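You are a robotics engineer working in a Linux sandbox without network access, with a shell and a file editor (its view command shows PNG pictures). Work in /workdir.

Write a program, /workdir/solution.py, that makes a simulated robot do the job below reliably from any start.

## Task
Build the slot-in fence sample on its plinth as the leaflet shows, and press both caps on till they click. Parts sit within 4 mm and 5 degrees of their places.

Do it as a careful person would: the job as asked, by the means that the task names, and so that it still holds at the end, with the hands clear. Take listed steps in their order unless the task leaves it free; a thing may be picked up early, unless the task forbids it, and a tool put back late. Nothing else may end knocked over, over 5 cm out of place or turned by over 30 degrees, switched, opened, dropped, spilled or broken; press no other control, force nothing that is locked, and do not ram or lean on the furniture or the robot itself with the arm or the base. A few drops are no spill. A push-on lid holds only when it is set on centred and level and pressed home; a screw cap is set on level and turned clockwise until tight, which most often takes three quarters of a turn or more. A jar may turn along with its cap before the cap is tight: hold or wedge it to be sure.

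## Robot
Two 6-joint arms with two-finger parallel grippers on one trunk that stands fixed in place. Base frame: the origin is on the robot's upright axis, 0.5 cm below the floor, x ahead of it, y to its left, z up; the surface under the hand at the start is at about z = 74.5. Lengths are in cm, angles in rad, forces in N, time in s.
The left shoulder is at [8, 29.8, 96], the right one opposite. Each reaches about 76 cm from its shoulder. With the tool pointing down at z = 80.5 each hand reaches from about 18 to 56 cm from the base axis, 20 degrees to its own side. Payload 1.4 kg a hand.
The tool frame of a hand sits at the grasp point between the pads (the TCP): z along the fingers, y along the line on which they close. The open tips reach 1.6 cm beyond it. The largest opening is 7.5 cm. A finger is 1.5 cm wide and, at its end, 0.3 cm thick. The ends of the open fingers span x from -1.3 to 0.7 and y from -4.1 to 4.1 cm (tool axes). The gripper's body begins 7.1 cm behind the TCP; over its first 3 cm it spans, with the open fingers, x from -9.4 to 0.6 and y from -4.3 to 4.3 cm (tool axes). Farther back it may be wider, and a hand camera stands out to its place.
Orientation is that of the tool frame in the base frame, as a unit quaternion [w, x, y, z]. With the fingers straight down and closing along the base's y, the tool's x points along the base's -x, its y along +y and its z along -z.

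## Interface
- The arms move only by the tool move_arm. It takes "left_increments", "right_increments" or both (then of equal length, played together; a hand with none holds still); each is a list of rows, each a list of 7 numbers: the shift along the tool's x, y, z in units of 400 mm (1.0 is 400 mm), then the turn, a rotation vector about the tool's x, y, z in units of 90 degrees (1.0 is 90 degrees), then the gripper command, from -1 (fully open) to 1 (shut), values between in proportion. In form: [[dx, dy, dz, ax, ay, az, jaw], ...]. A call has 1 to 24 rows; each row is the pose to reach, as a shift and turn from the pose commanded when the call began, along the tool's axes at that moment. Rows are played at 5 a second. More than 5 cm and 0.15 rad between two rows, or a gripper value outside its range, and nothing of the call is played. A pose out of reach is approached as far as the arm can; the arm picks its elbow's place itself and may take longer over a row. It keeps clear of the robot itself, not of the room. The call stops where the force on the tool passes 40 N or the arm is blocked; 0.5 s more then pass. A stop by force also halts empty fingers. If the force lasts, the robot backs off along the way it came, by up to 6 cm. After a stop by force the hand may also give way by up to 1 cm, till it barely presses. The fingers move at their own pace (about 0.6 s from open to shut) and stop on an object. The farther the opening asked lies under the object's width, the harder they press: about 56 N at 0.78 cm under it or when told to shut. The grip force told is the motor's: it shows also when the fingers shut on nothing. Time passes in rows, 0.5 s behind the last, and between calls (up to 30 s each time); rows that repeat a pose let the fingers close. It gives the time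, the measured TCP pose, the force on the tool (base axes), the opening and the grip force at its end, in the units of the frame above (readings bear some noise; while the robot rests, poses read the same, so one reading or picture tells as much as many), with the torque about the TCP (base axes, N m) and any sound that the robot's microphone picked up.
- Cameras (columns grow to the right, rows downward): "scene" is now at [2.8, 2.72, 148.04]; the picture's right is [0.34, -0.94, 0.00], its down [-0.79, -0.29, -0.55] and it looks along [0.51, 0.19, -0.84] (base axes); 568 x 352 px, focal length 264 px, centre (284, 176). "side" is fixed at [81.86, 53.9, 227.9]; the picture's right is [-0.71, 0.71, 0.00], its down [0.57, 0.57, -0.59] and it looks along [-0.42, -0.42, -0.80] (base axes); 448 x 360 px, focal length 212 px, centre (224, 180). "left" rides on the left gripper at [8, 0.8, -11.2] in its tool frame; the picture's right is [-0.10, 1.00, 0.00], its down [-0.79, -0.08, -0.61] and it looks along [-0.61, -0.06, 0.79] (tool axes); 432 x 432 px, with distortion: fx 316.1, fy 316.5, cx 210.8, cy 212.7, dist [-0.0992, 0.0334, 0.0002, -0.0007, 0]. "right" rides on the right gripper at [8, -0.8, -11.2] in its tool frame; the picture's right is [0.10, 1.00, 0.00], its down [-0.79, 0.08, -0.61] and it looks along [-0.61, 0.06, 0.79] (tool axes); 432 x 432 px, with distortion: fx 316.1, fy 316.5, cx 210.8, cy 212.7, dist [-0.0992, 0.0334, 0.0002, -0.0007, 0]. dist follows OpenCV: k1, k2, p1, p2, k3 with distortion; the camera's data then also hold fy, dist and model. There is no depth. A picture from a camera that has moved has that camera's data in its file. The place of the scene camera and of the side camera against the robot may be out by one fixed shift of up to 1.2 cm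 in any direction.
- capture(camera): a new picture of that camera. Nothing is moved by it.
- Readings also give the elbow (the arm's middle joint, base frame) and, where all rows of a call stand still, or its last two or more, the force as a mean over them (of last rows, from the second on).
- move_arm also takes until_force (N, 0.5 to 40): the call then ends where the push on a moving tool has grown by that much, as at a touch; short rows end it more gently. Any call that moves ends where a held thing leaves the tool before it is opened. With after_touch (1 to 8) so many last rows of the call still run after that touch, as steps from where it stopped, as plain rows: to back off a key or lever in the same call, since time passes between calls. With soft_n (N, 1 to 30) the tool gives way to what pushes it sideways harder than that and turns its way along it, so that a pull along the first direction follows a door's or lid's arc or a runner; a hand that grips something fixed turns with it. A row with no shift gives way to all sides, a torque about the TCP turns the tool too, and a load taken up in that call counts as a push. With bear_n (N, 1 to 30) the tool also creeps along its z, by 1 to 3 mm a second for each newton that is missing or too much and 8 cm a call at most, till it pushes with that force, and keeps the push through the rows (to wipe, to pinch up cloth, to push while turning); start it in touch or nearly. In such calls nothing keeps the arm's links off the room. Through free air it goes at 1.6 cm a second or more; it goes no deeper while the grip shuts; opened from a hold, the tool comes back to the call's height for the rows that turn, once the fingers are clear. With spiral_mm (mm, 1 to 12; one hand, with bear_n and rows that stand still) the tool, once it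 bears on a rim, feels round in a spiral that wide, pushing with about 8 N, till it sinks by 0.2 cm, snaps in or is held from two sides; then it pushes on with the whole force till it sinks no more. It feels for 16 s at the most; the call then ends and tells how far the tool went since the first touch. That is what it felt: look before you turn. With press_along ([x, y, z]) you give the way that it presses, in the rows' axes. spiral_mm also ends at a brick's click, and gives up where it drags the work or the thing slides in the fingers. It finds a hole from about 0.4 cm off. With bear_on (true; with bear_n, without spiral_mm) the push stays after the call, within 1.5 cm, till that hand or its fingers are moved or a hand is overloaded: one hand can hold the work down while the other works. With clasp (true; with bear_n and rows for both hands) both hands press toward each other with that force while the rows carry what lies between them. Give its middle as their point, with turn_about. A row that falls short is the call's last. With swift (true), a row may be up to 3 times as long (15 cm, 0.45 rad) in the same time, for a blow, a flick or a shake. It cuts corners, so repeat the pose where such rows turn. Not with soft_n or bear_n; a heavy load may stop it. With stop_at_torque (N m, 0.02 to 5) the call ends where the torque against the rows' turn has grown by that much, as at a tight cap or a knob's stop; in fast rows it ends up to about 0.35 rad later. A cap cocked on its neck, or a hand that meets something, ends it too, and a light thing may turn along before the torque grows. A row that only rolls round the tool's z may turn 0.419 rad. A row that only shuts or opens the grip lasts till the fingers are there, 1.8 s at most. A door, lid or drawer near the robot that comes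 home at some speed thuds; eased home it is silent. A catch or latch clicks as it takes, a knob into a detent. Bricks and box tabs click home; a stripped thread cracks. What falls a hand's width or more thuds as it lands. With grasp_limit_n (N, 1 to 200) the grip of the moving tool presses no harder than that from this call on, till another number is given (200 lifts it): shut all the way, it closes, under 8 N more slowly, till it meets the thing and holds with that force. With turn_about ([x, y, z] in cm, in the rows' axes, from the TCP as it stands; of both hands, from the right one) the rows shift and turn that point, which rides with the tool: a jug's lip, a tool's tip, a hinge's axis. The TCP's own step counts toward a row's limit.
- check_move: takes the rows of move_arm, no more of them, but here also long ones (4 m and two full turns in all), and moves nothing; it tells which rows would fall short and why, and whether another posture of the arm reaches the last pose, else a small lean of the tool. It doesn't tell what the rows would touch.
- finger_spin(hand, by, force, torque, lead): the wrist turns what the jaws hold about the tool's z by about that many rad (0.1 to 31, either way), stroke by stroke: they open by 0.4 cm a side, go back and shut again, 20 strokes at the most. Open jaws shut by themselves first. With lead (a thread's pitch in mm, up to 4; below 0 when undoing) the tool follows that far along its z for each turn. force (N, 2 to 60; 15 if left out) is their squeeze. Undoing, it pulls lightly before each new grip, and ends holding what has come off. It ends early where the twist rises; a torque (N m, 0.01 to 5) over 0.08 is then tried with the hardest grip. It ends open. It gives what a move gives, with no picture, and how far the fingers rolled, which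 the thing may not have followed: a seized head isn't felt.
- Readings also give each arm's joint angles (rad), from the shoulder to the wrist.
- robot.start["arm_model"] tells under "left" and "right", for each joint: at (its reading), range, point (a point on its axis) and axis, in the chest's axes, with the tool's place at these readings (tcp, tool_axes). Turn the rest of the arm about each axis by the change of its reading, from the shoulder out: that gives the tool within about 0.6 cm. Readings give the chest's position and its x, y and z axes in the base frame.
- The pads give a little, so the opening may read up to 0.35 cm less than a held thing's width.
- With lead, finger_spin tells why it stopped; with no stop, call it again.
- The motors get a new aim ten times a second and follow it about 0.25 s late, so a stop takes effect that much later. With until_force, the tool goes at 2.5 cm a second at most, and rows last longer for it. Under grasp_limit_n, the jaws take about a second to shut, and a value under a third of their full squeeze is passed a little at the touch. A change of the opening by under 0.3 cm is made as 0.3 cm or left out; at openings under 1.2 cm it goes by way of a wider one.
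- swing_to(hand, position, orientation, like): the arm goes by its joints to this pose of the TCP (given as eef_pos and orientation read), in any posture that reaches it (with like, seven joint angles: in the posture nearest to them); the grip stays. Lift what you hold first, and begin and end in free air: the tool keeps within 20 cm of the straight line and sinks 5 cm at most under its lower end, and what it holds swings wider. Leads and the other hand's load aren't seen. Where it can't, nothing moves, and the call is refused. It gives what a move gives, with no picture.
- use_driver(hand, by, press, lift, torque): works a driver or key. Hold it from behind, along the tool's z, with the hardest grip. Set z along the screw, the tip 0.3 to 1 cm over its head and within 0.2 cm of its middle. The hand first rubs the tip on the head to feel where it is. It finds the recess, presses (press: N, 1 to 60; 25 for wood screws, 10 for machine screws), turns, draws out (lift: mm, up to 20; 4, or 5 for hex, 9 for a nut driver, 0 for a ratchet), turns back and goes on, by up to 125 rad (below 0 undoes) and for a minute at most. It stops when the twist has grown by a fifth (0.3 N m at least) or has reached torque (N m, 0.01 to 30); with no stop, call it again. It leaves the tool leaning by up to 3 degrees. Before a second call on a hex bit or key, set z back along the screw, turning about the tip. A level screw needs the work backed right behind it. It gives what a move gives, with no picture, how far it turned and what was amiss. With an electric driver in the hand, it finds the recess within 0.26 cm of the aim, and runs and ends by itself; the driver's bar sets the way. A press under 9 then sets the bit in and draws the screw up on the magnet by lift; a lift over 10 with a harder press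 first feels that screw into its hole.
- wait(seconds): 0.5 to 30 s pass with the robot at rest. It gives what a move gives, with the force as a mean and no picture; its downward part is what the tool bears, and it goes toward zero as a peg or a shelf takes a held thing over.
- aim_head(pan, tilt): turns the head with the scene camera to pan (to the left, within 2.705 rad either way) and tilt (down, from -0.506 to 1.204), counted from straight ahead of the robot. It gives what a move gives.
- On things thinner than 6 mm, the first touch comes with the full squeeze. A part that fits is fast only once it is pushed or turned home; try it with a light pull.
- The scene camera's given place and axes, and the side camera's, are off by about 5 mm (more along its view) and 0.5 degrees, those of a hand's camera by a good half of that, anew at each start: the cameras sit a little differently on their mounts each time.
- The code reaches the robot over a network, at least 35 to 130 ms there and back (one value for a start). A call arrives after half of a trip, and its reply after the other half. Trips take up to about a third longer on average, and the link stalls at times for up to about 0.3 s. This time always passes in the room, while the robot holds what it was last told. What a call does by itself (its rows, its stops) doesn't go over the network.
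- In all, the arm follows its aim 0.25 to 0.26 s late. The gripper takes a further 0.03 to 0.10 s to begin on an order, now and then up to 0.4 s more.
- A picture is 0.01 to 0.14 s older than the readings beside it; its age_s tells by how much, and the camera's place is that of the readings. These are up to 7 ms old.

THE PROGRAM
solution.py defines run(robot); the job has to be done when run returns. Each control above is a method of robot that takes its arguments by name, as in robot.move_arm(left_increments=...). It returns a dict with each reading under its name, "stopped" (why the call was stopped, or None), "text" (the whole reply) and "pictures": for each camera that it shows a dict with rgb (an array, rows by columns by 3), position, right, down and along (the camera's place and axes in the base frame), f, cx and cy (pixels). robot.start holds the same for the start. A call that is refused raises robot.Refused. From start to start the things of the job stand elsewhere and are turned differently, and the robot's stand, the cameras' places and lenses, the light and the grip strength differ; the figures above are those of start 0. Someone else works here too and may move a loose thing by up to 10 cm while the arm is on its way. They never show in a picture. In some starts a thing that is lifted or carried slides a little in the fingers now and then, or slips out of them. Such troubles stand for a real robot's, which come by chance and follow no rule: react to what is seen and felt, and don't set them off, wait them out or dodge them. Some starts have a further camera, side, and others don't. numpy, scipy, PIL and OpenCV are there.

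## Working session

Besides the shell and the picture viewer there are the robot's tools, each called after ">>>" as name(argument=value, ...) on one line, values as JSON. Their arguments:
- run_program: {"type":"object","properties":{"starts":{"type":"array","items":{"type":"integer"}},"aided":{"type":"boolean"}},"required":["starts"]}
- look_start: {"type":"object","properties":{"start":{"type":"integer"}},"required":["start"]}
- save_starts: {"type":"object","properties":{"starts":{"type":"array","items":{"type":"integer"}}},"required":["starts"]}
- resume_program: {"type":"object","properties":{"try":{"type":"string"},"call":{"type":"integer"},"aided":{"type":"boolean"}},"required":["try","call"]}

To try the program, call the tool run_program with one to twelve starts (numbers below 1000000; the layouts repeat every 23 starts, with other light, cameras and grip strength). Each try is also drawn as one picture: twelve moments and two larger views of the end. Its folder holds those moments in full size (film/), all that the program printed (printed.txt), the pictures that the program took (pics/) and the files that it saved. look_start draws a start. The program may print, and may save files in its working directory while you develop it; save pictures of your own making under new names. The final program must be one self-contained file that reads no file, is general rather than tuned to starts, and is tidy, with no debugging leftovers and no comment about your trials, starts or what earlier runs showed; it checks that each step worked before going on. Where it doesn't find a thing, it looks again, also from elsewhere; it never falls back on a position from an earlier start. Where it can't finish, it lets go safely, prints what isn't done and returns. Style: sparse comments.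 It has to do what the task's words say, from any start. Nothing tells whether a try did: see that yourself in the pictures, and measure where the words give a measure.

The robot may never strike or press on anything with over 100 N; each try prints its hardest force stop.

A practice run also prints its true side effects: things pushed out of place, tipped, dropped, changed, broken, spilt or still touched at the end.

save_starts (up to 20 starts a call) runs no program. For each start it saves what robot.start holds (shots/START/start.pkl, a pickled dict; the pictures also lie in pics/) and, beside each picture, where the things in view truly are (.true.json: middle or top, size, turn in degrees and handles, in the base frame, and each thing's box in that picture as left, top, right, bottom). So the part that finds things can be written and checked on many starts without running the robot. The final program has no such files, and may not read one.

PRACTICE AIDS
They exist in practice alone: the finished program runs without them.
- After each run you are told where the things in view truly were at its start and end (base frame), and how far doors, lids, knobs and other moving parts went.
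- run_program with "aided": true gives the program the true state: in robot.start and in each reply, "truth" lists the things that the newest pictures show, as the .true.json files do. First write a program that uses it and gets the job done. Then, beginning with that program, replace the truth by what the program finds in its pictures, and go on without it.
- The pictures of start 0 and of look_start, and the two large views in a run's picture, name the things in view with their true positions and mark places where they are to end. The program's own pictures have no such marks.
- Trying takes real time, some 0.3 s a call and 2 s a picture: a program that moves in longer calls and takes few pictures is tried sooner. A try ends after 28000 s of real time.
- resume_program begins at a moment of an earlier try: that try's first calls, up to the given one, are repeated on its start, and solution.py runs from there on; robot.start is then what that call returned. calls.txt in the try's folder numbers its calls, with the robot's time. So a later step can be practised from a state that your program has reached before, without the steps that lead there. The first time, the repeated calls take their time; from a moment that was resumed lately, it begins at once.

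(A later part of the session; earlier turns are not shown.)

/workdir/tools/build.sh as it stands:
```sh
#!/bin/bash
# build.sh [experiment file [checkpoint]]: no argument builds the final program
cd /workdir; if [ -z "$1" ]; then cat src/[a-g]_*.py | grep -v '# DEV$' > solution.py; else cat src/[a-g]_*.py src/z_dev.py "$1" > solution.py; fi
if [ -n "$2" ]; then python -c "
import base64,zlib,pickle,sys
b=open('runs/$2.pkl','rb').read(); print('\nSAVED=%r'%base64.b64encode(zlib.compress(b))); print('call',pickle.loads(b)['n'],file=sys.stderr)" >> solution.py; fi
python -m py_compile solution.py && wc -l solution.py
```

```bash
cd /workdir && cat src/e_skill.py src/f_find.py
```

```text
# ---------------------------------------------------------------- looking, picking up and handing over

PARKED = {'left': np.array([-1.4, -.2, 1.7, 1.2, QUARTER, 0]), 'right': np.array([-1.1, -.2, 1.7, 1.2, QUARTER, 0])}
WAITING = {'left': np.array([-.5, 0, 1.4, .9, QUARTER, 0]), 'right': np.array([.5, 0, 1.4, .9, QUARTER, 0])}
LYING_DOUBT = np.array([.25, .25, .01, .001, .001, .03])
HELD_DOUBT = np.array([.15, .02, .15, .004, .02, .004])
SPARE = 1.8


def cramp(room):
    return 4 * np.maximum(.25 - room, 0) + 15 * np.maximum(.1 - room, 0)


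def grips(kind, size):
    """All the ways to hold a part: tool poses in its frame, their costs, and its width between the fingers."""
    half, out = SHAPES[kind].half * size, []
    for close, enter, free in itertools.permutations(range(3)):
        if kind == 'cap' and enter == 2:
            ways = grid([1], range(-180, 180, 10), (-1.2, 0, 1.2))
        elif kind != 'cap' and free == half.argmax():
            ways = grid((1, -1), range(-50, 51, 10), (-6, -4, -2, 0, 2, 4, 6) if kind != 'post' else (0, 3, 6, 8))
        else:
            continue
        for (side, lean, along), flip in itertools.product(ways, (1, -1)):
            z, y = -side * np.eye(3)[enter], flip * np.eye(3)[close]
            pinch = along * size * np.eye(3)[free] + (half[enter] - (.7 if kind == 'cap' else .8)) * z
            T = pose(pinch, np.c_[np.cross(y, z), y, z] @ turn(1, deg(lean))) @ pose([-.15, 0, .45 - TIP])
            cost = .02 * along ** 2 + (lean / 70) ** 2
            if kind == 'cap':  # The soft wrist presses best from right above.
                cost = .3 * abs(apply(T, .7 * UP)[free]) + .15 * max(abs(apply(T, -WRIST_TO_TCP - LINK * UP)[free]) - 16, 0)
            out.append((T, cost, 2 * half[close]))
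    poses, costs, widths = map(np.array, zip(*out))
    body = hand_balls('left', 0.)[FINGER_BALLS:]
    clear = (box_distance(apply(poses, body[:, :3]), np.eye(4), half) - body[:, 3]).min(1) > 1.2
    return poses[clear], costs[clear], widths[clear]


class Worker:
    def __init__(self, robot):
        self.robot, self.rng = robot, np.random.default_rng(0)
        self.world = w = World(table=74.)
        self.body = Body(robot, w)
        for hand in SIDE:
            w.mount[hand] = inv(read_pose(robot.start, hand)) @ View(w, hand, robot.start['pictures'][hand]).given

    def picture(self, camera):
        return View(self.world, camera, self.robot.capture(camera=camera)['pictures'][camera])

    def look(self, camera, thing):
        view = self.glance(camera, thing)
        return view.refind(thing) if thing.on in SIDE else view.fit(thing)

    def glance(self, camera, but=None):
        """Takes a picture and gets its bearings from the plinth and its posts."""
        w, view = self.world, self.picture(camera)
        w.loosen(w.plinth, [.02, .02, 0, 0, 0, .0005])
        for thing in w.known('plinth') + [t for t in w.known('post') if t.on == 'plinth']:
            if thing is not but:
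                view.fit(thing, least=24)
        return view

    def go(self, hand, T, margin=2.5):
        """Travels to a tool pose or a posture."""
        w, space = self.world, Space(self.world, hand, [self.world.posture(OTHER[hand])])
        q, room = w.reach(hand, T) if np.ndim(T) == 2 else (T, 1)
        if room < -.02 or space.clearance(q) < -.7 or not self.body.travel(hand, q, space, margin):
            print('go', hand, room, space.clearance(q), space.clearance(w.posture(hand)))  # DEV
            raise Trouble(f'the {hand} arm finds no free way')

    def park(self, *hands):
        for hand in hands:
            q = (WAITING if self.world.held(hand) else PARKED)[hand]
            if norm(self.world.posture(hand) - q) > .2:
                self.go(hand, q)

    def make_way(self, hand, postures):
        """Moves this arm toward its parking place till it is well clear of these postures of the other arm."""
        w = self.world
        way = np.linspace(w.posture(hand), PARKED[hand], 12)
        postures = [*np.linspace(w.posture(OTHER[hand]), postures[0], 4)[1:-1], *postures]
        clear = (Space(w, hand, postures, skip=w.things).clearance(way, 9.) > 3.5) & (Space(w, hand).clearance(way) > 1.5)
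        if not clear[0]:
            self.go(hand, way[clear.argmax()] if clear.any() else PARKED[hand])

    def viewpoints(self, hand, points, side, distance, spread=.3, margin=2.5, bonus=None, own=(), others=()):
        """Postures from which the hand's camera sees the points, best first; `side` points from them to the camera."""
        w, rng, n = self.world, self.rng, 20000
        away = unit(unit(side) + spread * rng.normal(size=(n, 3)) * rng.choice([1, 1, 2.2], (n, 1)))
        far = distance * np.exp(.2 * rng.normal(size=n))
        R = tool_axes(heading(-away), np.arccos(away[:, 2]), rng.uniform(-np.pi, np.pi, n))
        R = R @ rot([0, .3, 0] + rng.normal(size=(n, 3)) * [.25, .1, 0])
        tool = pose(points.mean(0) + far[:, None] * away - R @ w.mount[hand][:3, 3], R)
        Q, room = w.reach(hand, tool)
        Q, tool, away, far = (each[room > .06] for each in (Q, tool, away, far))
        p = apply(inv(tool @ w.mount[hand]), points)
        across, down = (p[..., k] / np.maximum(p[..., 2], 1) for k in (0, 1))
        seen = (abs(across) < .58) & (down > -.58) & ((down < -.17) | (abs(across) < .17) & (down < .2))
        screens = [(inv(w.place(t) @ pose(R=w.size * np.eye(3))), t.shape.solids) for t in w.known() if t not in own]
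        for T, solids in screens + [(inv(T), solids) for T, solids in arm_solids(w, OTHER[hand])]:
            eyes = apply(T, apply(tool, w.mount[hand][:3, 3]))
            seen &= ~np.array([crossed(point, eyes, solids, .1) for point in apply(T, points)]).T
        score = 4 * seen.mean(1) - norm(away - unit(side), axis=1) / spread / 3 - abs(np.log(far / distance))
        score += bonus(Q) if bonus else -.1 * norm((Q - w.posture(hand)) * LEVERS, axis=1)
        space = Space(w, hand, [w.posture(OTHER[hand]), *others], apart=2.)
        for some in np.array_split(Q[np.argsort(-score)], len(Q) // 60 + 1):
            yield from some[space.clearance(some) > margin]

    def face(self, hand, points, side, distance, margin=2.5, **options):
        """Brings the hand's camera to where it sees the points."""
        w = self.world
        if not w.held(hand):
            self.body.spread(hand, FULL_OPEN)
        for q in itertools.islice(self.viewpoints(hand, points, side, distance, margin=margin, **options), 4):
            if self.body.travel(hand, q, Space(w, hand, [w.posture(OTHER[hand])]), margin):
                return
        raise Trouble('no place to look from')

    def calibrate(self, hand):
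        """Looks at the plinth from unlike postures, which tells the errors of the arm and of its camera."""
        w, used = self.world, []

        def unlike(Q):
            return min(len(used), 1) * .8 * norm(Q[:, None] - np.array(used or [Q[0]]), axis=-1).min(1).clip(max=1.3)

        for _ in range(11):
            points = apply(w.place(w.plinth), w.size * grid((-13, 0, 13), (-4, 4), [3]))
            side = unit(shoulder(hand) - points.mean(0)) + UP
            self.face(hand, points, side, 32, margin=3. if used else 5., spread=.6 if used else .2, bonus=unlike, own=[w.plinth])
            if self.picture(hand).fit(w.plinth, need=.7):
                used.append(w.posture(hand))
            if len(used) == 7:
                return self.park(hand)
        raise Trouble('the plinth is not made out by the ' + hand + ' camera')

    def rate(self, hand, thing, holds, widths, course):
        """What it costs to bring a part through these poses with each grip, the hand coming or going at the last."""
        w, tools = self.world, np.array(course)[:, None] @ holds
        Q, room = w.reach(hand, np.r_[tools, tools[-1:] @ pose(-5 * UP)])
        room, free = room.min(0), np.zeros(len(holds))
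        for width in np.unique(widths):
            some, balls = (widths == width) & (room > .03), hand_balls(hand, width + SPARE)
            balls[:, 3] += np.clip(-.1 * balls[:, 2], 0, .5)
            space = Space(w, hand, skip=[thing], balls=balls)
            free[some] = np.where(space.clearance(Q[:, some]).min(0) > .02, space.clearance(Q[:, some], 1.).min(0), 0)
        return np.where(free > .2, cramp(room) + np.maximum(1 - free, 0), np.inf)

    def meeting(self, thing, giver, holds, widths, first, final):
        """The cheapest hand-over: its cost, the two grips, and where the part is held for it."""
        w, rng, taker, n = self.world, self.rng, OTHER[giver], 2500
        pairs = grid(*[np.argsort(cost)[:min(70, np.isfinite(cost).sum())] for cost in (first, final)]).astype(int).reshape(-1, 2)
        best, tried = (np.inf,), 0
        for a, b in sorted(pairs, key=lambda pair: first[pair[0]] + final[pair[1]]):
            if first[a] + final[b] > best[0] or tried > 40:
                break
            A, B = hand_balls(giver, widths[a] + SPARE), hand_balls(taker, widths[b] + SPARE)
            D = pose(grid([0], [0], (0, 2, 4, 0, 0))) @ inv(holds[a]) @ holds[b] @ pose(grid([0], [0], (0, 0, 0, -2, -4)))
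            apart = (ball_distance(apply(D, B[:, :3]), A[:, :3], A[:, 3]) - B[:, 3]).min()
            if apart < .8:
                continue
            tried += 1
            T = w.place(w.plinth) @ pose(rng.uniform([-15, -26, 9], [30, -13, 22], (n, 3)), Rotation.random(n, rng).as_matrix())
            (Qa, room_a), (Qb, room_b) = (w.reach(hand, np.array([T @ holds[k], T @ holds[k] @ pose(-7 * UP)]))
                                          for hand, k in ((giver, a), (taker, b)))
            room = np.minimum(room_a, room_b).min(0)
            way = norm((Qa[0] - solve(giver, w.place(thing) @ holds[a])[0]) * LEVERS, axis=1)
            cost = first[a] + final[b] + max(1.5 - apart, 0) + 3 * np.maximum(.3 - room, 0) + .3 * way
            for k in [k for k in np.argsort(cost) if room[k] > .08 and cost[k] < best[0]][:12]:
                sides = ((giver, Qa, Qb, np.r_[A, part_balls(thing, inv(holds[a]), w.size)]), (taker, Qb, Qa, B))
                bodies = [arm_balls(hand, Q[0, k], balls[FINGER_BALLS:len(B)]) for hand, Q, _, balls in sides]
                if min(Space(w, hand, skip=[thing], balls=balls).clearance(Q[:, k]).min() for hand, Q, _, balls in sides) > 2.5 \
                        and (ball_distance(bodies[0][0], *bodies[1]) - bodies[0][1]).min() > 1.5:
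                    best = cost[k], a, b, T[k]
                    break
        return best

    def take(self, thing, hand, hold, width, back, tip=np.eye(4)):
        """Closes in on a part in stages, looking at each, and grips it. `tip` is how it tips as the fingers shut."""
        w, body = self.world, self.body
        doubt = HELD_DOUBT if thing.on in SIDE else LYING_DOUBT
        body.spread(hand, FULL_OPEN)
        for stage, distance in enumerate(back):
            T = w.place(thing) @ tip @ hold @ pose(-distance * UP)
            self.go(hand, T) if stage == 0 else body.line(hand, T, step=2.5)
            body.spread(hand, width + SPARE + 2 * abs(tip[1, 2]))
            w.loosen(thing, doubt, .6 * (stage == 0))
            if not self.look(hand, thing):
                raise Trouble(f'the {thing.kind} is not where it was')
        body.line(hand, w.place(thing) @ tip @ hold, step=1.)
        at = inv(w.frame(hand)) @ w.place(thing) @ tip
        opening = body.grip(hand, 0)
        print('  took', thing.kind, hand, 'off', (hold @ at)[:3, 3], 'opening', opening, width)  # DEV
        if not -.5 < opening - width < .25:
            raise Trouble(f'the grip missed the {thing.kind}')
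        k = abs(at[1, :3]).argmax()
        at = pose(R=rot(np.cross(at[:3, k] * np.sign(at[1, k]), Y))) @ at
        w.put(thing, hand, pose(at[:3, 3] * [1, 0, 1], at[:3, :3]), [.2, .08, .2, .01, .025, .01])

    def pick(self, thing, hand, hold, width, tip):
        w, T = self.world, self.world.place(thing) @ tip @ hold
        far, fitted = np.arange(5, 14), thing.on == 'plinth'
        Q, room = w.reach(hand, T @ pose(-far[:, None] * UP))
        last = max(np.cumprod((room > .03) & (Space(w, hand, skip=[thing]).clearance(Q) > 1)).sum() - 1, 0)
        self.make_way(OTHER[hand], [Q[last], solve(hand, T)[0]])
        self.take(thing, hand, hold, width, (far[last], 5 if thing.kind == 'post' else 4), tip)
        self.lift_clear(hand) if fitted else self.body.line(hand, shifted(w.frame(hand), 4 * UP))

    def lift_clear(self, hand):
        """Lifts the held part free in short steps with a shake, so that no post is drawn along."""
        w, T = self.world, self.world.frame(hand)
        for height in np.arange(1.2, 25, 1.2):
            if Space(w, hand).clearance(w.posture(hand)) > .7:
                break
            self.body.settle(hand, shifted(T, height * UP), push=0.)

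    def tool_for(self, thing, T):
        return T @ inv(self.world.local(thing))

    def hand_over(self, thing, T, hold, width):
        w, giver, taker = self.world, thing.on, OTHER[thing.on]
        self.make_way(taker, [solve(giver, self.tool_for(thing, T))[0]])
        self.go(giver, self.tool_for(thing, T))
        self.take(thing, taker, hold @ pose(.4 * UP * (thing.kind != 'cap')), width, (7, 4))
        self.body.grip(giver, w.opening[giver] + SPARE)
        self.body.line(giver, w.frame(giver) @ pose(-7 * UP))

    def fetch(self, thing, courses):
        """Gets a part into a hand that can bring it along one of the courses."""
        w, T, plans = self.world, self.world.place(thing), []
        holds, costs, widths = grips(thing.kind, w.size)
        final = {hand: costs + np.min([self.rate(hand, thing, holds, widths, c) for c in courses], 0) for hand in SIDE}
        for angle in deg([0, 10, -10, 18, -18, 26, -26, 34, -34] if thing.kind in STACK and thing.on == 'table' else [0]):
            if min([plan[0] for plan in plans], default=np.inf) < 1.7 + 4 * abs(angle):
                break
            tip, shallow = pose(R=turn(0, angle)), holds @ pose(-3.2 * angle ** 2 * UP)
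            tip[:3, 3] = T[2, :3] * ((abs((T @ tip)[2, :3]) - abs(T[2, :3])) @ thing.shape.half) * w.size
            for hand in SIDE:
                first = self.rate(hand, thing, shallow, widths + 2 * abs(tip[1, 2]), [shifted(T @ tip, 4 * UP), T @ tip])
                first += costs + 4 * abs(angle)
                a = (first + final[hand]).argmin()
                plan = first[a] + final[hand][a], a, None, None
                if plan[0] > 2:
                    plan = min(plan, self.meeting(thing, hand, holds, widths, first + 1, final[OTHER[hand]]), key=lambda p: p[0])
                if plan[0] < np.inf:
                    plans.append((*plan, (hand, shallow[plan[1]], widths[plan[1]], tip)))
        if not plans:
            raise Trouble('no way to take it')
        cost, a, b, place, how = min(plans, key=lambda plan: plan[0])
        print('fetch', thing.kind, T[:3, 3], 'cost %.2f' % cost, how[0], 'tip %.0f' % np.degrees(np.arcsin(how[3][1, 2])), None if b is None else place[:3, 3])  # DEV
        self.pick(thing, *how)
        if b is not None:
            self.hand_over(thing, place, holds[b], widths[b])

    def best_course(self, thing, courses):
        w, hand = self.world, thing.on
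        Q, room = w.reach(hand, self.tool_for(thing, np.array(courses)))
        free = Space(w, hand, balls=hand_balls(hand, w.opening[hand] + .7)).clearance(Q).min(1)
        costs = cramp(room.min(1)) + np.maximum(1.3 - free, 0) + .5 * self.rng.random(len(free)) * (thing.failures > 0)
        costs[(room.min(1) < 0) | (free < -.6)] = np.inf
        if costs.min() == np.inf:
            raise Trouble(f'the {thing.kind} lies badly in the hand')
        return costs.argmin()


# ---------------------------------------------------------------- keeping track of the parts

WORKPLACE = np.array([50., 10.])
SWEEP = grid((48, 28, 66), (35, -15, 10, 55))


def nearer_hand(point):
    return 'left' if point[1] > 5 else 'right'


class Keeper(Worker):
    def __init__(self, robot):
        super().__init__(robot)
        self.ruled_out = []

    def loose(self, kind=None):
        return [t for t in self.world.known(kind) if t.on == 'table']

    def missing(self, kind=None):
        return [t for t in self.world.things if not t.on and kind in (None, t.kind)]

    def seek(self, view):
        """Searches a picture for all that is missing."""
        w, search = self.world, Search(view)
        for kind in ('plinth', 'post', 'teal', 'larch', 'cap', 'rail'):
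            centre = w.place(w.plinth)[:2, 3] if w.plinth.on else WORKPLACE
            for T in search.candidates(kind, centre, 55) if self.missing(kind) else ():
                if sum((camera, k) == (view.camera, kind) and norm(p - T[:3, 3]) < 6 for camera, k, p in self.ruled_out) > 1:
                    continue
                thing = self.missing(kind)[0]
                if view.identify(thing, T):
                    search.cover(inv(view.seen_as(thing)), thing.shape.solids)
                print('  seek', kind, T[:3, 3], '%.2f' % search.score, thing.on, thing.on and w.place(thing)[2, :3])  # DEV
                if not self.missing(kind):
                    break
            if not w.plinth.on:
                return
            if kind == 'post':
                w.fixtures += [search.leaflet()] if len(w.fixtures) < 3 else []
                T, half = w.fixtures[2]
                search.cover(inv(T) @ view.eye(), [faces(CORNERS * half)])

    def survey(self):
        """With the arms out of the way, checks that nothing has been moved, and looks for whatever has."""
        w = self.world
        self.park(*[hand for hand in SIDE if not (w.held(hand) and w.plinth.on)])
        view, belief = self.picture('scene'), (w.x, w.P)
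        for thing in self.loose():
            w.P = w.P.copy()
            w.loosen(thing, LYING_DOUBT * [1, 1, 1, 1, 1, .5])
            gone = view.fit(thing, least=12) is False
            w.x, w.P = belief
            if gone:
                print('GONE', thing.kind, w.place(thing)[:3, 3])  # DEV
                thing.on = None
        if self.missing():
            self.seek(view)

    def sweep(self):
        """Looks over the table with the hands' cameras, from above all that may stand there, till nothing is missing."""
        w = self.world
        for x, y in SWEEP:
            hand, points = nearer_hand((x, y)), grid((x - 9, x + 9), (y - 14, y, y + 14), [w.table])
            if not self.missing() or w.held(hand):
                continue
            self.park(OTHER[hand])
            self.face(hand, points, unit(shoulder(hand) - points.mean(0)) + 1.5 * UP, 42, margin=4.,
                      bonus=lambda Q: .3 * np.minimum(tool_at(hand, Q)[:, 2, 3] - w.table - 28, 0))
            self.seek(self.glance(hand))

    def inspect(self, thing):
        """Finds a loose part afresh from close by, and checks its neighbours."""
        w, T = self.world, self.world.place(thing)
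        hand, half = nearer_hand(T[:3, 3]), thing.shape.half * w.size
        side = unit(shoulder(hand) - T[:3, 3]) + UP + self.rng.normal(size=3) * [.6, .6, 0] * (thing.failures > 0)
        self.face(hand, apply(T, CORNERS * (half + 1.5)), side, 20 + half.max(), own=[thing], spread=.25)
        view, thing.on = self.glance(hand), None
        found = any(view.identify(thing, guess) for guess in Search(view).candidates(thing.kind, T[:3, 3], 5))
        thing.on = 'table'
        if not (found or view.fit(thing)) or thing.kind == 'post' and view.grooves(thing) < .5:
            thing.on = None
            self.ruled_out.append((thing.found_by, thing.kind, T[:3, 3]))
            self.seek(view)
            raise Trouble(f'the {thing.kind} is not where it was thought')
        print('inspect', thing.kind, off(self, thing, T), getattr(view, 'groove', ''))  # DEV
        for other in self.loose():
            if other not in (thing, w.plinth):
                view.fit(other, need=.65, least=30)

    def put_down(self, thing):
        """Lays a held part on a free spot before the plinth."""
        w, rng, hand, n = self.world, self.rng, thing.on, 12000
        tilt = rng.normal(size=(n, 3)) * {'post': 0, 'cap': [.3, .3, 0]}.get(thing.kind, [2, 0, 0])
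        R = turn(2, rng.uniform(-np.pi, np.pi, n)) @ rot(tilt)
        T = pose(apply(w.place(w.plinth), rng.uniform([-30, -26, 0], [34, 0, 0], (n, 3))), R)
        T[:, 2, 3] += abs(R[:, 2]) @ thing.shape.half * w.size
        Q, room = w.reach(hand, self.tool_for(thing, np.array([T, shifted(T, 6 * UP)])))
        opened = hand_balls(hand, w.opening[hand] + SPARE)
        free = Space(w, hand, balls=np.r_[laden_balls(w, hand), opened]).clearance(Q[0], 5.)
        score = np.minimum(free, 4) - 2 * cramp(room.min(0)) + 8 * abs(R[:, 2]).max(1) + .5 * abs(R[:, 2, 2])
        T = T[(score - 20 * (Space(w, hand, balls=opened).clearance(Q[0]) < .2)).argmax()]
        self.park(OTHER[hand])
        self.go(hand, self.tool_for(thing, shifted(T, 4 * UP)), 1.5)
        self.body.line(hand, self.tool_for(thing, T), step=.8, push=1.5)
        w.put_on_table(thing, pose(T[:3, 3], turn(2, heading(T[:3, 0]))), .8, .1)
        self.let_go(hand)

    def let_go(self, hand, spare=SPARE):
        w, T = self.world, self.world.frame(hand)
        self.body.grip(hand, w.opening[hand] + spare)
        ways = [T @ pose(-7 * UP), T @ pose(-4 * UP), shifted(T, 4 * UP)]
        self.body.line(hand, next((way for way in ways if w.reach(hand, way)[1] > 0), T), step=2.)

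    def lose(self, thing):
        thing.on = None

    def recover(self):
        """After a mishap, finds out what the hands still hold and draws them clear."""
        w, body = self.world, self.body
        body.take(self.robot.wait(seconds=1.5))
        for hand in SIDE:
            if body.emptied(hand):
                self.lose(w.held(hand))
        for hand in sorted(SIDE, key=lambda hand: bool(w.held(hand))):
            body.anchor(hand)
            if not w.held(hand) and Space(w, hand, [w.posture(OTHER[hand])]).clearance(w.posture(hand)) < 2:
                self.let_go(hand)
            if w.held(hand):
                self.lift_clear(hand)
```

```bash
cd /workdir && cat src/z_dev.py src/x9.py; cat tools/ed.py tools/seg.sh tools/tr.sh tools/mv.py; ls tools
```

```text
import pickle, copy, time, traceback
KIND={'fence plinth':'plinth','grooved post':'post','fence rail':'rail','larch slat':'larch','teal slat':'teal','pyramid cap':'cap'}
np.set_printoptions(precision=2,suppress=True,linewidth=220)
LOG=dict(looks=[],moves=[])
say=print; DEVF=open('dev.txt','w')
SHOWN=[0]
def flush():
    for k in range(SHOWN[0],len(LOG['looks'])):
        l=LOG['looks'][k]; say('  look',k,'@',l['n'],l['cam'][0],' '.join(l['notes'][:14]),file=DEVF,flush=True)
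    SHOWN[0]=len(LOG['looks'])
def print(*a,**k): flush(); say(*a,file=DEVF,flush=True)
class Spy:
    def __init__(s,robot): s.r=robot; s.start=robot.start; s.Refused=robot.Refused; s.n=0; s.truth=[]
    def __getattr__(s,name):
        def call(**kw):
            flush(); r=getattr(s.r,name)(**kw); s.n+=1
            if r.get('truth'): s.truth=r['truth']
            odd={k:v for k,v in r.items() if ' hand' in k or 'sound' in k or 'hear' in k}
            if r.get('stopped') or odd: print('   !',s.n,r.get('stopped'),odd)
            return r
        return call
_match=View.match
def match(s,thing,edges,*args):
    s.last=None; ok=_match(s,thing,edges,*args); a=s.last
    if a and hasattr(s,'fits'):
        s.fits.append((ok,{k:v for k,v in a.items() if k in('u','agree','found')})); s.notes.append('%s%s n%d s%.1f %.2f z%.0f'%('+' if (edges&thing.shape.ends).any() else '| '+thing.kind,'' if ok else '!',len(a['u']),a['sigma'],a['support'],a['z']))
    return ok
View.match=match
_picture=Worker.picture
def picture(s,camera):
    pic=s.robot.capture(camera=camera)['pictures'][camera]; v=View(s.world,camera,pic); v.fits=[]; v.notes=[]
    LOG['looks'].append(dict(n=s.robot.n,cam=camera,pic={**pic,'rgb':cv2.imencode('.jpg',pic['rgb'],[cv2.IMWRITE_JPEG_QUALITY,96,cv2.IMWRITE_JPEG_SAMPLING_FACTOR,cv2.IMWRITE_JPEG_SAMPLING_FACTOR_444])[1]},world=__import__('zlib').compress(pickle.dumps(state(s.world)),1),fits=v.fits,notes=v.notes,truth=s.robot.truth))
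    return v
Worker.picture=picture
def state(w): return dict(x=w.x,L=np.linalg.cholesky(w.P+1e-14*np.eye(len(w.x))).astype(np.float32),q=w.q,way=w.way,opening=w.opening,mount=w.mount,fixtures=w.fixtures,things=[{k:v for k,v in t.__dict__.items() if k!='shape'} for t in w.things])
def restore(w,d):
    for k,v in d.items():
        if k!='things': setattr(w,k,v)
    w.P=w.L.astype(float)@w.L.T.astype(float)
    for t,e in zip(w.things,d['things']): t.__dict__.update(e)
    return w
_play=Body.play
def play(s,hand,aims,**kw):
    q0=s.world.q[hand]; a0=s.aim[hand]
    try: _play(s,hand,aims,**kw)
    finally: LOG['moves'].append(dict(n=s.robot.n,h=hand,q0=q0,a0=a0,aims=np.array(aims),q=s.world.q[hand],way=s.way[hand],F=s.reply[hand+'_wrist_force'],kw=kw,op=s.world.opening[hand],expect=s.lag.expect(hand,s.world.posture(hand),s.way[hand],s.load(hand)),clock=s.reply['clock']))
Body.play=play
def save(job):
    pickle.dump(LOG,open('log.pkl','wb'))
T0=time.time()
def checkpoint(job,name):
    b=job.body
    pickle.dump(dict(world=state(job.world),body=dict(aim=b.aim,jaw=b.jaw,way=b.way,unsure=b.unsure),lag=b.lag.__dict__,n=job.robot.n,name=name,job=dict(done=job.done,ruled_out=job.ruled_out)),open(name+'.pkl','wb')); save(job); print('CHECKPOINT',name,job.robot.n,'clock',b.reply['clock'],'real %.0f'%(time.time()-T0))
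def resume(job):
    if 'SAVED' not in globals(): return None
    import base64,zlib
    d=pickle.loads(zlib.decompress(base64.b64decode(SAVED))); restore(job.world,d['world']); job.body.__dict__.update(d['body']); job.body.lag.__dict__.update(d['lag']); job.robot.n=d['n']; job.__dict__.update(d['job'])
    return d['name']
def off(job,thing,T):
    D=inv(T)@job.world.place(thing); return 'off mm %s deg %s'%(10*D[:3,3],np.degrees(rotvec(D[:3,:3])))
def near(job,thing):
    p=job.world.place(thing)[:3,3]; c=[t for t in job.robot.truth if KIND.get(t['name'])==thing.kind]
    if not c: return ''
    t=min(c,key=lambda t:norm(p-t['centre'])); return 'true %s y%s t%s'%(t['centre'],t['yaw'],t['tilt'])
def truths(job,kind):
    return [(t['centre'],t['yaw'],t['tilt'],t['foot_top_z']) for t in job.robot.truth if KIND.get(t['name'])==kind]
def run(robot):
    spy=Spy(robot)
    if 'SAVED' in globals(): spy.start={**robot.start,'pictures':{h:dict(right=X,down=Y,along=UP,position=X,f=1,cx=0,cy=0,rgb=np.ones((9,9,3))) for h in SIDE}}
    job=Builder(spy)
    try: experiment(job)
    except Exception as e: traceback.print_exc(file=DEVF); DEVF.flush(); say('EXC',repr(e))
    save(job)
def true_frame(job):
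    c=[t for t in job.robot.truth if KIND.get(t['name'])=='plinth']
    if c: LOG['plinth']=c[0]
    t=LOG.get('plinth')
    return t and (pose([*t['centre'][:2],t['foot_top_z'][0]],turn(2,deg(t['yaw']))),t['size'][0]/34.1)
def true_off(job,thing):
    p=job.world.place(thing)[:3,3]; c=[t for t in job.robot.truth if KIND.get(t['name'])==thing.kind]; F=true_frame(job)
    if not c or not F: return ''
    t=min(c,key=lambda t:norm(p-t['centre']))
    return 'TRUE %s y%.0f t%s'%(np.round(10*(apply(inv(F[0]),np.array(t['centre']))-job.world.size*thing.scaled),1),np.degrees(wrap(deg(t['yaw'])-heading(F[0][:3,0]),QUARTER)),t['tilt'])
def experiment(job):
    resume(job)
    try: job.build()
    except Trouble as t: say('GAVE UP',t)
    job.insist(job.clear_away)
    job.picture('scene')
    for t in sorted([t for t in job.world.things if t.on=='plinth'],key=lambda t:t.scaled[2]): print('END',t.kind,true_off(job,t))
    say('done',job.done,'calls',job.robot.n,'looks',len(LOG['looks']),'real %.0f'%(time.time()-T0))
def sub(p,*pairs):
    p='/workdir/src/'+p; s=open(p).read()
    for a,b in zip(pairs[::2],pairs[1::2]):
        assert s.count(a)==1,(p,a,s.count(a)); s=s.replace(a,b)
    open(p,'w').write(s)
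#!/bin/bash
# seg.sh run step [width]: the dev log of one step
awk "/^CHECKPOINT p$2 /{f=1;next} /^CHECKPOINT/{f=0} f" /workdir/runs/$1/dev.txt | grep -v '^  look [0-9]* @ [0-9]* s ' | sed -E 's/ +/ /g; s/\| (plinth|post) n[0-9]+ s[0-9.]+ [0-9.]+ z[0-9]( \+!? n[0-9]+ s[0-9.]+ [0-9.]+ z[0-9]+)?/P/g' | cut -c1-${3:-150}
#!/bin/bash
# tr.sh runprefix pattern lines width
for r in /workdir/runs/$1*; do grep -q "TROUBLE.*$2" $r/dev.txt && { echo "== ${r##*/}"; grep -v '^  look [0-9]* @ [0-9]* s ' $r/dev.txt | grep -B$3 "TROUBLE.*$2" | sed -E 's/ +/ /g; s/\| (plinth|post) n[0-9]+ s[0-9.]+ [0-9.]+ z[0-9]+( \+!? n[0-9]+ s[0-9.]+ [0-9.]+ z[0-9]+)?/P/g; s/([0-9]\.[0-9])[0-9]([] ])/\1\2/g; s/off mm //; s/ deg / /' | cut -c1-${4:-130}; }; done
from lib import *
M=load(sys.argv[1])['moves']
for m in M:
    if int(sys.argv[2])<=m['n']<=int(sys.argv[3]):
        h=m['h']; print(m['n'],h[0],len(m['aims']),'aim',m['aims'][-1],'lag',np.round(1000*(m['aims'][-1]-m['q'])),'exp',np.round(1000*m['expect']),'way',m['way'].astype(int),'F',m['F'])
big.py
build.sh
c1.py
c2.py
c3.py
c4.py
c5.py
cal1.pkl
cp1.py
crop.py
d1.py
d2.py
d3.py
d4.py
d5.py
d6.py
d7.py
det.pkl
dimfit.py
dims.py
e1.py
ed.py
h1.py
k0.pkl
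k1.py
k2.py
k3.py
kin0.py
lib.py
mont.py
moves.py
mv.py
mv2.py
mv3.py
p0.py
p1.py
p2.py
plan.py
posts.pkl
pr.py
q1.py
q2.py
q3.py
q4.py
q5.py
q6.py
q7.py
q8.py
r0.py
r1.py
r2.py
r3.py
r4.py
rails.pkl
reach.py
seg.sh
show.py
shows.py
snap.py
stats.py
t1.py
t_kin.py
tr.sh
v0.py
w0.py
w1.py
w2.py
watch.pkl
```

```bash
cd /workdir && mkdir -p old/v029 && cp src/*.py old/v029/ && tools/build.sh && grep -c DEV solution.py; grep -n "print(" solution.py
```

```text
1721 solution.py
0
1717:        print(f'Stopped, because {trouble}. Not put in:', ', '.join(kind for kind, _ in PLACES[builder.done:]))
1721:        print(f'The hands are not clear, because {trouble}.')
```

>>> run_program(starts=[60,61])

```text
start 60: the program ran to its end; ended at 1253 s after 532 calls; force stops 0; side effects: none; picture: runs/030_start60/film.png
truly, at the start (base frame, cm): fence plinth middle [57.9, 13.3, 77.2], turned -82.0 degrees; grooved post middle [66.5, 39.1, 86.0], turned -109.0 degrees; grooved post middle [62.9, -12.1, 86.0], turned -59.0 degrees; fence rail middle [45.5, 45.4, 75.2], turned -89.0 degrees; larch slat middle [38.0, -13.8, 75.9], turned -119.0 degrees; larch slat middle [38.2, 40.8, 75.9], turned -98.0 degrees; larch slat middle [54.6, -18.5, 75.9], turned -93.0 degrees; teal slat middle [53.1, 45.4, 75.9], turned -84.0 degrees; larch slat middle [59.0, 47.4, 75.9], turned -99.0 degrees; fence rail middle [49.3, -21.1, 75.2], turned -88.0 degrees; pyramid cap middle [45.8, 17.4, 75.5], turned -89.0 degrees; pyramid cap middle [43.1, 3.9, 75.5], turned -104.0 degrees
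truly, at the end (base frame, cm): fence plinth middle [57.9, 13.3, 77.2], turned -82.0 degrees; grooved post middle [56.3, 24.5, 88.8], turned -82.0 degrees; grooved post middle [59.6, 2.0, 88.8], turned -82.0 degrees; fence rail middle [58.0, 13.3, 98.5], turned 98.0 degrees; larch slat middle [58.0, 13.2, 83.6], turned 98.0 degrees; larch slat middle [57.9, 13.2, 86.7], turned 98.0 degrees; larch slat middle [57.9, 13.3, 89.8], turned -82.0 degrees; teal slat middle [57.9, 13.2, 92.9], turned 98.0 degrees; larch slat middle [58.0, 13.2, 96.0], turned 98.0 degrees; fence rail middle [57.9, 13.3, 81.1], turned -82.0 degrees; pyramid cap middle [56.3, 24.5, 100.9], turned -83.0 degrees; pyramid cap middle [59.6, 2.0, 100.9], turned -171.0 degrees

start 61: the program ran to its end; ended at 1043 s after 454 calls; force stops 0; side effects: none; picture: runs/030_start61/film.png
truly, at the start (base frame, cm): fence plinth middle [54.0, 14.6, 76.4], turned -81.0 degrees; grooved post middle [62.7, 39.9, 84.4], turned -80.0 degrees; grooved post middle [61.9, -13.2, 84.4], turned -70.0 degrees; fence rail middle [33.2, 35.5, 74.7], turned -97.0 degrees; larch slat middle [37.6, -14.2, 75.3], turned -110.0 degrees; larch slat middle [40.6, 50.9, 75.3], turned -72.0 degrees; larch slat middle [55.9, -15.9, 75.3], turned -75.0 degrees; teal slat middle [49.6, 46.8, 75.3], turned -87.0 degrees; larch slat middle [55.3, 46.4, 75.3], turned -71.0 degrees; fence rail middle [48.8, -15.8, 74.7], turned -82.0 degrees; pyramid cap middle [39.8, 15.6, 74.9], turned -77.0 degrees; pyramid cap middle [43.7, 6.1, 74.9], turned -83.0 degrees
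truly, at the end (base frame, cm): fence plinth middle [54.0, 14.6, 76.4], turned -81.0 degrees; grooved post middle [52.3, 24.7, 86.9], turned -81.0 degrees; grooved post middle [55.6, 4.6, 86.9], turned -81.0 degrees; fence rail middle [53.9, 14.5, 80.0], turned 99.0 degrees; larch slat middle [54.0, 14.6, 82.2], turned -81.0 degrees; larch slat middle [54.0, 14.6, 87.8], turned -81.0 degrees; larch slat middle [54.0, 14.6, 85.0], turned -81.0 degrees; teal slat middle [54.0, 14.6, 90.6], turned 99.0 degrees; larch slat middle [53.9, 14.6, 93.4], turned -81.0 degrees; fence rail middle [53.9, 14.7, 95.6], turned 99.0 degrees; pyramid cap middle [52.3, 24.7, 97.8], turned -82.0 degrees; pyramid cap middle [55.6, 4.6, 97.8], turned -170.0 degrees
```

View /workdir/runs/030_start60/film.png

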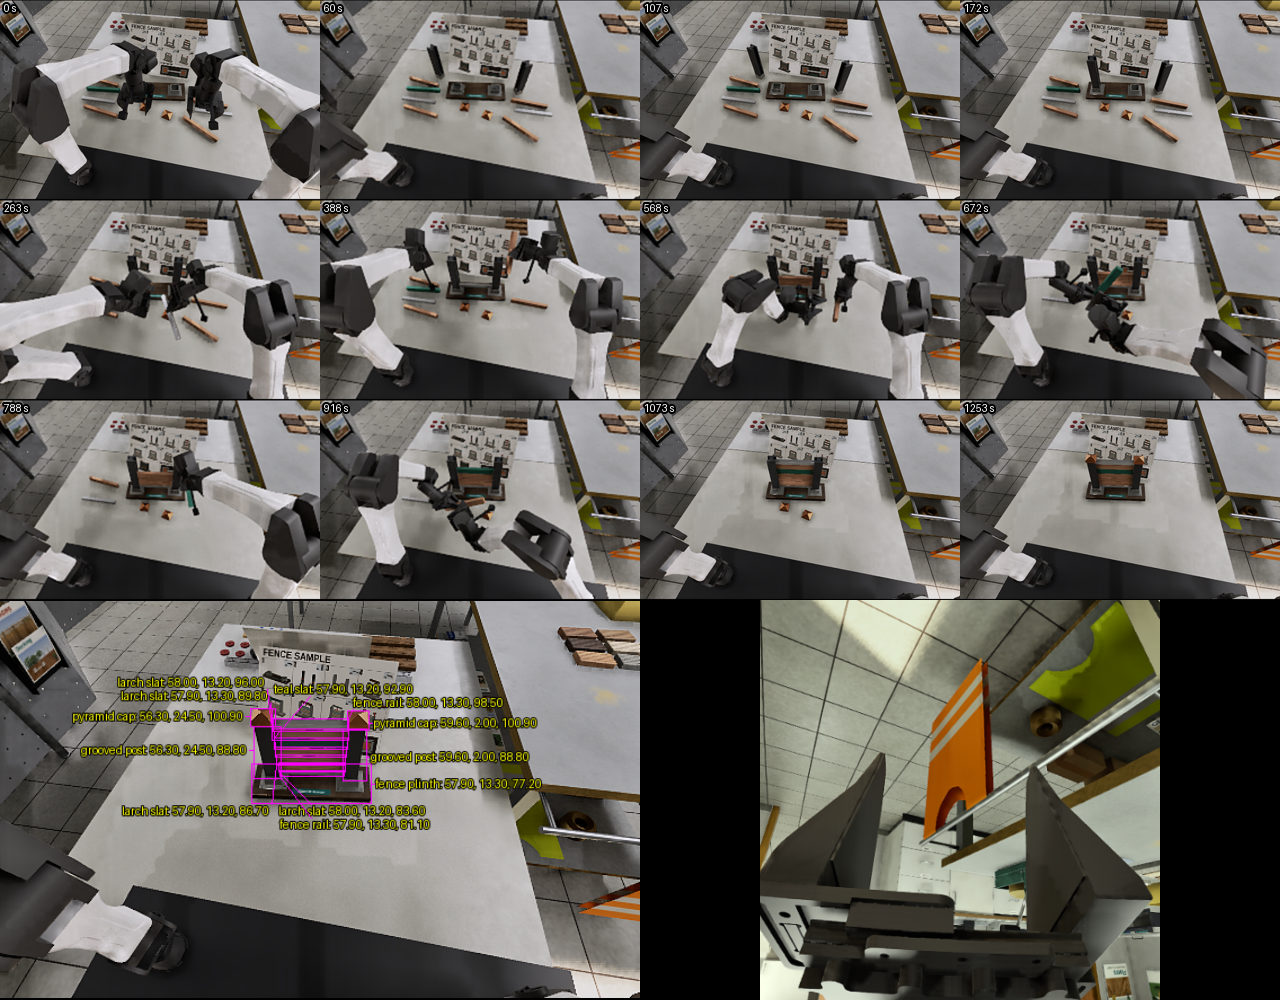

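```bash
cd /workdir/tools && ./seg.sh 029_start50 0 170 | head -60; python mv.py 029_start50 44 70 | cut -c1-190
```

```text
 look 17 @ 45 l P + n197 s30.6 0.91 z6 +! n171 s30.3 0.36 z24 + n188 s29.6 0.83 z18 + n188 s30.4 0.83 z1 + n188 s30.6 0.83 z5 + n171 s30.3 0.65 z2 + n189 s29.6 0.69 z5 + 
inspect post off mm [ 0.29 -2.64 0.58] deg [-0.02 -0. 0.26] 2.74365571051836
fetch post [55.83 47.4 84.5 ] cost 0.16 left tip -0 None
 look 18 @ 47 l + n87 s7.5 1.00 z1
 look 19 @ 49 l + n63 s6.5 0.98 z2
 took post left off [-0.06 0.19 0.26] opening 3.89 3.8232800296629468
 anchor left False 2.16 0.096
low [1. 1. 0.] grip left [ 0. 0.94 -0.35 -0. -0.1 0.27]
 look 20 @ 58 r P P3 +! n46 s5.5 0.64 z11
 obs True 0.48 off mm [-2.95 -5.69 -1.66] deg [3.61 0.62 0.12]
 look 21 @ 60 r P P
 obs True 0.10 off mm [ 1.58 -1.69 -16.71] deg [0.38 0.43 0.12]
 look 22 @ 63 r P P
 obs True 0.08 off mm [ 0.33 -0.61 0.98] deg [ 0.39 0.11 -0. ]
 start off mm [-24.59 -4.49 -8.87] deg [-1.83 5.8 2.99]
 entered 0.00 off mm [-30.36 15.23 1.39] deg [4.97 6.55 4.23]
 look 23 @ 66 r P | post! n71 s2.1 0.21 z4 | post! n22 s11.7 0.18 z16 | post! n87 s14.6 0.16 z3 | post! n83 s14.2 0.19 z2 | post! n78 s15.1 0.15 z14 P8 + n20 s5.1 1.00 z1
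DEPTH post 0.00 off mm [-31.95 8.59 -22.76] deg [-5.18 6.21 3.42] true [51.4, 36.7, 87.4] y-74.0 t8
TROUBLE the post did not go in
 anchor left False 4.88 0.178
low [-1. 1. 0.] grip left [-0.01 0.96 -0.26 -0.05 0.64 4.14]
 anchor right False 0.65 0.014
 look 25 @ 79 r P P
 obs True 0.09 off mm [ 0.36 0.33 -7.02] deg [ 0.23 -0.11 -0.73]
 look 26 @ 81 r P P
 obs True 0.06 off mm [ 1.17 -0.41 0.31] deg [-0.4 -0.43 -0.34]
 start off mm [0.63 1.55 1.77] deg [0.25 0.17 0.08]
 entered 2.19 off mm [ -1.98 3.23 -22.34] deg [ 0.96 -0.31 0.91]
 look 27 @ 84 r P P
DEPTH post 2.33 off mm [ -1.38 2.6 -23.79] deg [ 0.9 -0.49 0.88] true [51.5, 33.1, 87.8] y-75.0 t1
 look 28 @ 90 l P P
SEATED post 0.6 off mm [-0.06 0.22 -0. ] deg [-0.18 -0.25 0.38] TRUE [-0. 1.1 0.2] y0 t0 1.798771844804287
44 l 12 aim [-0.677  0.049  1.957  0.364  1.073  1.334] lag [  2.  12.   0.  -6. -11.   2.] exp [  4.  11.   6. -10.  -9.   7.] way [ 1  1  1 -1 -1  1] F [-1.3, -0.2, -0.1]
46 l 18 aim [-0.707  0.246  2.416 -0.689  0.796 -0.424] lag [ -2.  14.   4.  -8. -10.  -7.] exp [ -4.  11.   5. -10.  -8.  -7.] way [-1  1  1 -1 -1 -1] F [0.2, 0.3, 0.7]
48 l 5 aim [-0.538  0.493  2.21  -0.805  0.961 -0.311] lag [  3.  17. -12. -16.   3.   8.] exp [  4.  13. -10.  -9.   8.   7.] way [ 1  1 -1 -1  1  1] F [-2.3, -0.7, 1.5]
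50 l 6 aim [-0.471  0.644  2.04  -0.774  1.018 -0.282] lag [  5.  14. -16.  17.   9.  11.] exp [  4.  15. -10.  18.   7.   7.] way [ 1  1 -1  1  1  1] F [-2.4, 0.2, 1.5]
51 l 2 aim [-0.471  0.644  2.04  -0.774  1.018 -0.282] lag [  5.  14. -13.  11.   7.   8.] exp [  4.  15. -12.  18.   7.   8.] way [ 1  1 -1  1  1  1] F [-3.0, -1.0, 1.1]
52 l 4 aim [-0.472  0.486  2.006 -0.676  1.01  -0.282] lag [  1. -24. -13. -13.  -6.   4.] exp [  4. -30. -23. -27.  -0.   7.] way [ 1 -1 -1  1  1  1] F [0.1, 0.6, -0.4]
53 l 8 aim [ 0.092  0.12   2.217 -0.366  1.945 -0.019] lag [ 24. -37.   2. -10. -53.  56.] exp [  4. -22.  -3. -11.  14.   5.] way [ 1 -1  1  1  1  1] F [1.9, 3.5, -2.8]
55 l 3 aim [ 0.093  0.173  2.243 -0.444  1.929 -0.017] lag [ 25.   9.  -5. -51. -71.  58.] exp [  5.   2.  -1. -38.  -2.   6.] way [ 1  1  1 -1 -1  1] F [-2.9, 3.9, 2.3]
57 r 37 aim [ 0.661  1.083  1.287 -0.189  0.921  1.535] lag [ 0. 31. -1. -7.  3.  3.] exp [  4.  19.  10. -12.   9.   7.] way [ 1  1  1 -1  1  1] F [-0.1, -0.9, 1.4]
59 r 5 aim [ 0.797  0.916  1.395 -0.037  1.204  1.853] lag [ -2. -16.   0.  12.   3.   1.] exp [  4. -20.   8.  15.   8.   6.] way [ 1 -1  1  1  1  1] F [2.5, 0.9, -1.7]
62 r 29 aim [ 0.722  0.992  0.746  0.85   1.011 -1.823] lag [-2.  8.  1.  4. -3. -6.] exp [-3. 22. -8. 13. -7. -6.] way [-1  1 -1  1 -1 -1] F [0.3, 0.3, 0.2]
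64 l 7 aim [ 0.081  0.201  2.08  -0.218  1.901  0.016] lag [ 20.  -0. -30. -31. -80.  72.] exp [  5.   2. -19.  -8.  -0.   5.] way [ 1  1 -1  1 -1  1] F [-2.6, 4.6, -2.6]
65 l 24 aim [-0.009  0.208  2.421 -0.752  1.765  0.054] lag [  21.   30.   18.    4. -104.   98.] exp [ -3.   0.  -4. -53.  -5.  -8.] way [-1  1  1 -1 -1 -1] F [-3.0, 3.2, 7.3]
69 l 15 aim [-0.036  0.124  2.37  -0.734  1.876 -0.057] lag [  2. -19. -14. -34.   8.  -1.] exp [  1. -12. -12. -34.   3.  -1.] way [0 0 0 0 0 0] F [-0.6, -0.2, -2.8]
70 l 15 aim [-0.036  0.09   2.349 -0.678  1.876 -0.057] lag [  1. -15. -16. -43.  10.  -1.] exp [  1. -12. -13. -34.   3.  -1.] way [0 0 0 0 0 0] F [-0.4, 0.4, -2.2]
```

```bash
cd /workdir/tools && ./tr.sh 029 'straight move' 7 150
```

```text
== 029_start49
 took cap left off [-0.0 -0.0 0.0] opening 4.8 4.934255703736174
low [-1. -1. 0.] grip left [-0.7 0. -0.6 0.8 -0. 0.3]
 look 117 @ 434 r P P | cap n35 s4.3 0.9 z3
 obs True 0.1 [ 5.0 -0.2 -1.5] [ 0.2 0.3 -0.7 ]
 look 118 @ 437 r P P | cap n74 s2.3 0.9 z1
 obs True 0.0 [ 0.0 -1.4 -0.1 ] [-0.0 -0.0 0.0]
 start [0.3 0.0 2.6] [0.1 0.2 0.1]
TROUBLE a straight move is out of reach
low [-1. -1. 0.] grip left [-0.7 -0. -0.6 0.4 0.0 0.4]
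 look 120 @ 446 r P P P | cap n53 s2.8 0.8 z1
 obs True 0.0 [ 0.8 0.1 -0.2] [-0.0 -0.0 -0.0]
 look 121 @ 449 r P P | cap n64 s1.2 0.9 z2
 obs True 0.0 [ 0.2 -0.3 -0.1] [-0.0 0.0 0.3 ]
 start [0.7 1.2 0.5] [ 0.1 0.1 -0.2]
TROUBLE a straight move is out of reach
== 029_start50
 anchor left False 2.7 0.101
low [ 1. -1. 0.] grip left [ 0. -0.7 -0.6 -0. -0.2 0.6]
 look 112 @ 440 r | post! n32 s2.6 0.8 z25
 obs False 0.2 [ 0.7 -0.6 0.3] [-0.1 0.0 0.1]
 look 113 @ 443 r P | post! n84 s1.3 0.2 z1 | cap! n76 s5.3 0.4 z18 | cap n92 s10.2 0.9 z20 | cap n92 s10.8 0.9 z9 | cap n92 s11.3 1.0 z6 | cap n92 s1
 obs True 0.1 [ -2.0 -1.0 -14.2] [-37.7 0.6 -1.2]
 start [ 0.6 -0.5 0.4] [-0.5 -0.0 -0. ]
TROUBLE a straight move is out of reach
low [ 1. -1. 0.] grip left [ 0.0 -0.2 -0.9 0.0 -1.3 1.5]
 look 115 @ 453 r P P | cap n49 s3.5 0.8 z8
 obs True 0.1 [0.3 6.8 0.5] [ 1.1 -0.0 0.3]
 look 116 @ 456 r P | cap n61 s1.8 0.9 z5
 obs True 0.0 [ 2.3 0.0 -0.6] [-0.0 -0.1 0.0]
 start [ 1.7 -0.2 3.1] [-0.3 0.1 -0.0]
TROUBLE a straight move is out of reach
```

```bash
cd /workdir/tools && ./tr.sh 029 'rail is not where' 4 170;  ./tr.sh 029 'lies badly' 6 170; ./tr.sh 029 'stuck in' 9 150
```

```text
== 029_start47
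 look 96 @ 366 l P P | larch n111 s2.6 0.9 z1
SEATED larch 0.6 [-0. -0.0 -0.7 ] [-0.5 0.2 -0.2] TRUE [ 0. 0. -3.] y0 t0 
CHECKPOINT p8 366 clock 855.7 real 1037
 look 98 @ 370 l P + n26 s0.9 0.8 z1 | rail! n44 s1.0 0.2 z1 | rail! n53 s1.0 0.2 z2 | rail! n55 s1.8 0.1 z3 | rail! n80 s1.8 0.3 z36
TROUBLE the rail is not where it was thought
== 029_start51
 look 35 @ 103 l | rail n64 s7.0 1.0 z1
 look 36 @ 105 l | rail n66 s13.3 1.0 z1 + n6 s3.3 1.0 z8
 took rail left off [-0.1 -0.2 -0.3] opening 1.6 1.7175635030671743
 look 37 @ 113 r P | post! n48 s0.6 0.3 z0 | rail! n113 s11.0 0.2 z1 | rail! n103 s11.3 0.2 z1 | rail! n111 s13.8 0.2 z3 | rail! n109 s17.4 0.1 z2 | rail! n111 s22.1 0.5 
TROUBLE the rail is not where it was
== 029_start52
inspect rail [5.7 0.4 0. ] [-0. 0. 0.6] 
fetch rail [ 36.1 -24.0 74.6] cost 1.5 right tip -0 [ 37.3 -17.2 92.3]
 look 36 @ 105 r P | rail n60 s5.1 0.8 z0 + n6 s4.2 1.0 z0
 look 37 @ 107 r P | rail! n61 s9.1 0.2 z12 | rail! n90 s9.1 0.2 z13
TROUBLE the rail is not where it was
== 029_start55
inspect rail [-3.6 1.0 0.0] [-0. -0. 0.1] 
fetch rail [ 47.8 -25.8 73.6 ] cost 2.6 right tip -0 [ 37.5 -13.3 90.1]
 look 36 @ 108 r P | rail n60 s5.1 0.7 z0
 look 37 @ 110 r P | rail! n62 s8.9 0.1 z11 | rail! n91 s8.9 0.2 z13
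TROUBLE the rail is not where it was
== 029_start51
fetch rail [ 50.0 -17.1 75.3] cost 5.8 left tip -26 [37.1 5.6 94.1]
 look 35 @ 103 l | rail n64 s7.0 1.0 z1
 look 36 @ 105 l | rail n66 s13.3 1.0 z1 + n6 s3.3 1.0 z8
 took rail left off [-0.1 -0.2 -0.3] opening 1.6 1.7175635030671743
 look 37 @ 113 r P | post! n48 s0.6 0.3 z0 | rail! n113 s11.0 0.2 z1 | rail! n103 s11.3 0.2 z1 | rail! n111 s13.8 0.2 z3 | rail! n109 s17.4 0.1 z2 | rail! n111 s22.1 0.5 
TROUBLE the rail is not where it was
TROUBLE the rail lies badly in the hand
== 029_start53
 obs True 0.0 [-0.1 -0.0 0.0] [ 0.0 0.2 -0.0]
 start [ 3.3 0.0 -2.8] [0.4 0.7 0.2]
 entered 2.5 [ -2.6 -0.0 -28.5] [1.9 1.7 0.1]
 look 75 @ 268 l P | larch n14 s2.0 0.8 z0 | larch n15 s2.0 0.9 z1 | larch n13 s2.1 0.8 z1 | larch n11 s2.2 0.9 z1 | larch n14 s2.3 0.7 z0 | larch n13 s2.5 0.8 z2 + n42 s
DEPTH larch 0.0 [ 7.1 13.4 -29.8] [ 1.1 2.1 -46. ] true [56.9, 14.2, 95.9] y106.0 t2
TROUBLE the larch did not go in
TROUBLE the larch lies badly in the hand
== 029_start51
 obs True 0.0 [-1.4 -0.0 1.0] [0.0 0.2 0.0]
 look 78 @ 278 r P + n23 s1.0 0.9 z1
 obs True 0.0 [ 0.5 0.0 -0.3 ] [-0.0 0. -0.0]
 start [-0.1 -0.1 0.3] [-0.3 0.2 0.0]
 entered 1.9 [ 0.5 -2.1 -19.9] [ 0.8 -0.3 -0.2]
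 look 79 @ 282 r P
DEPTH larch 1.9 [ 1.2 -1.4 -19.9] [ 0.8 -0.3 -0.5] true [56.5, 15.9, 100.0] y88.0 t1
down 8.7 [-5.9 -0.4 72.0] [-8.4 0.9 -0.6]
shaken 8.7 [-6.5 -1.0 71.4] [-8.9 1.2 -0.7]
TROUBLE the larch stuck in the grooves
```

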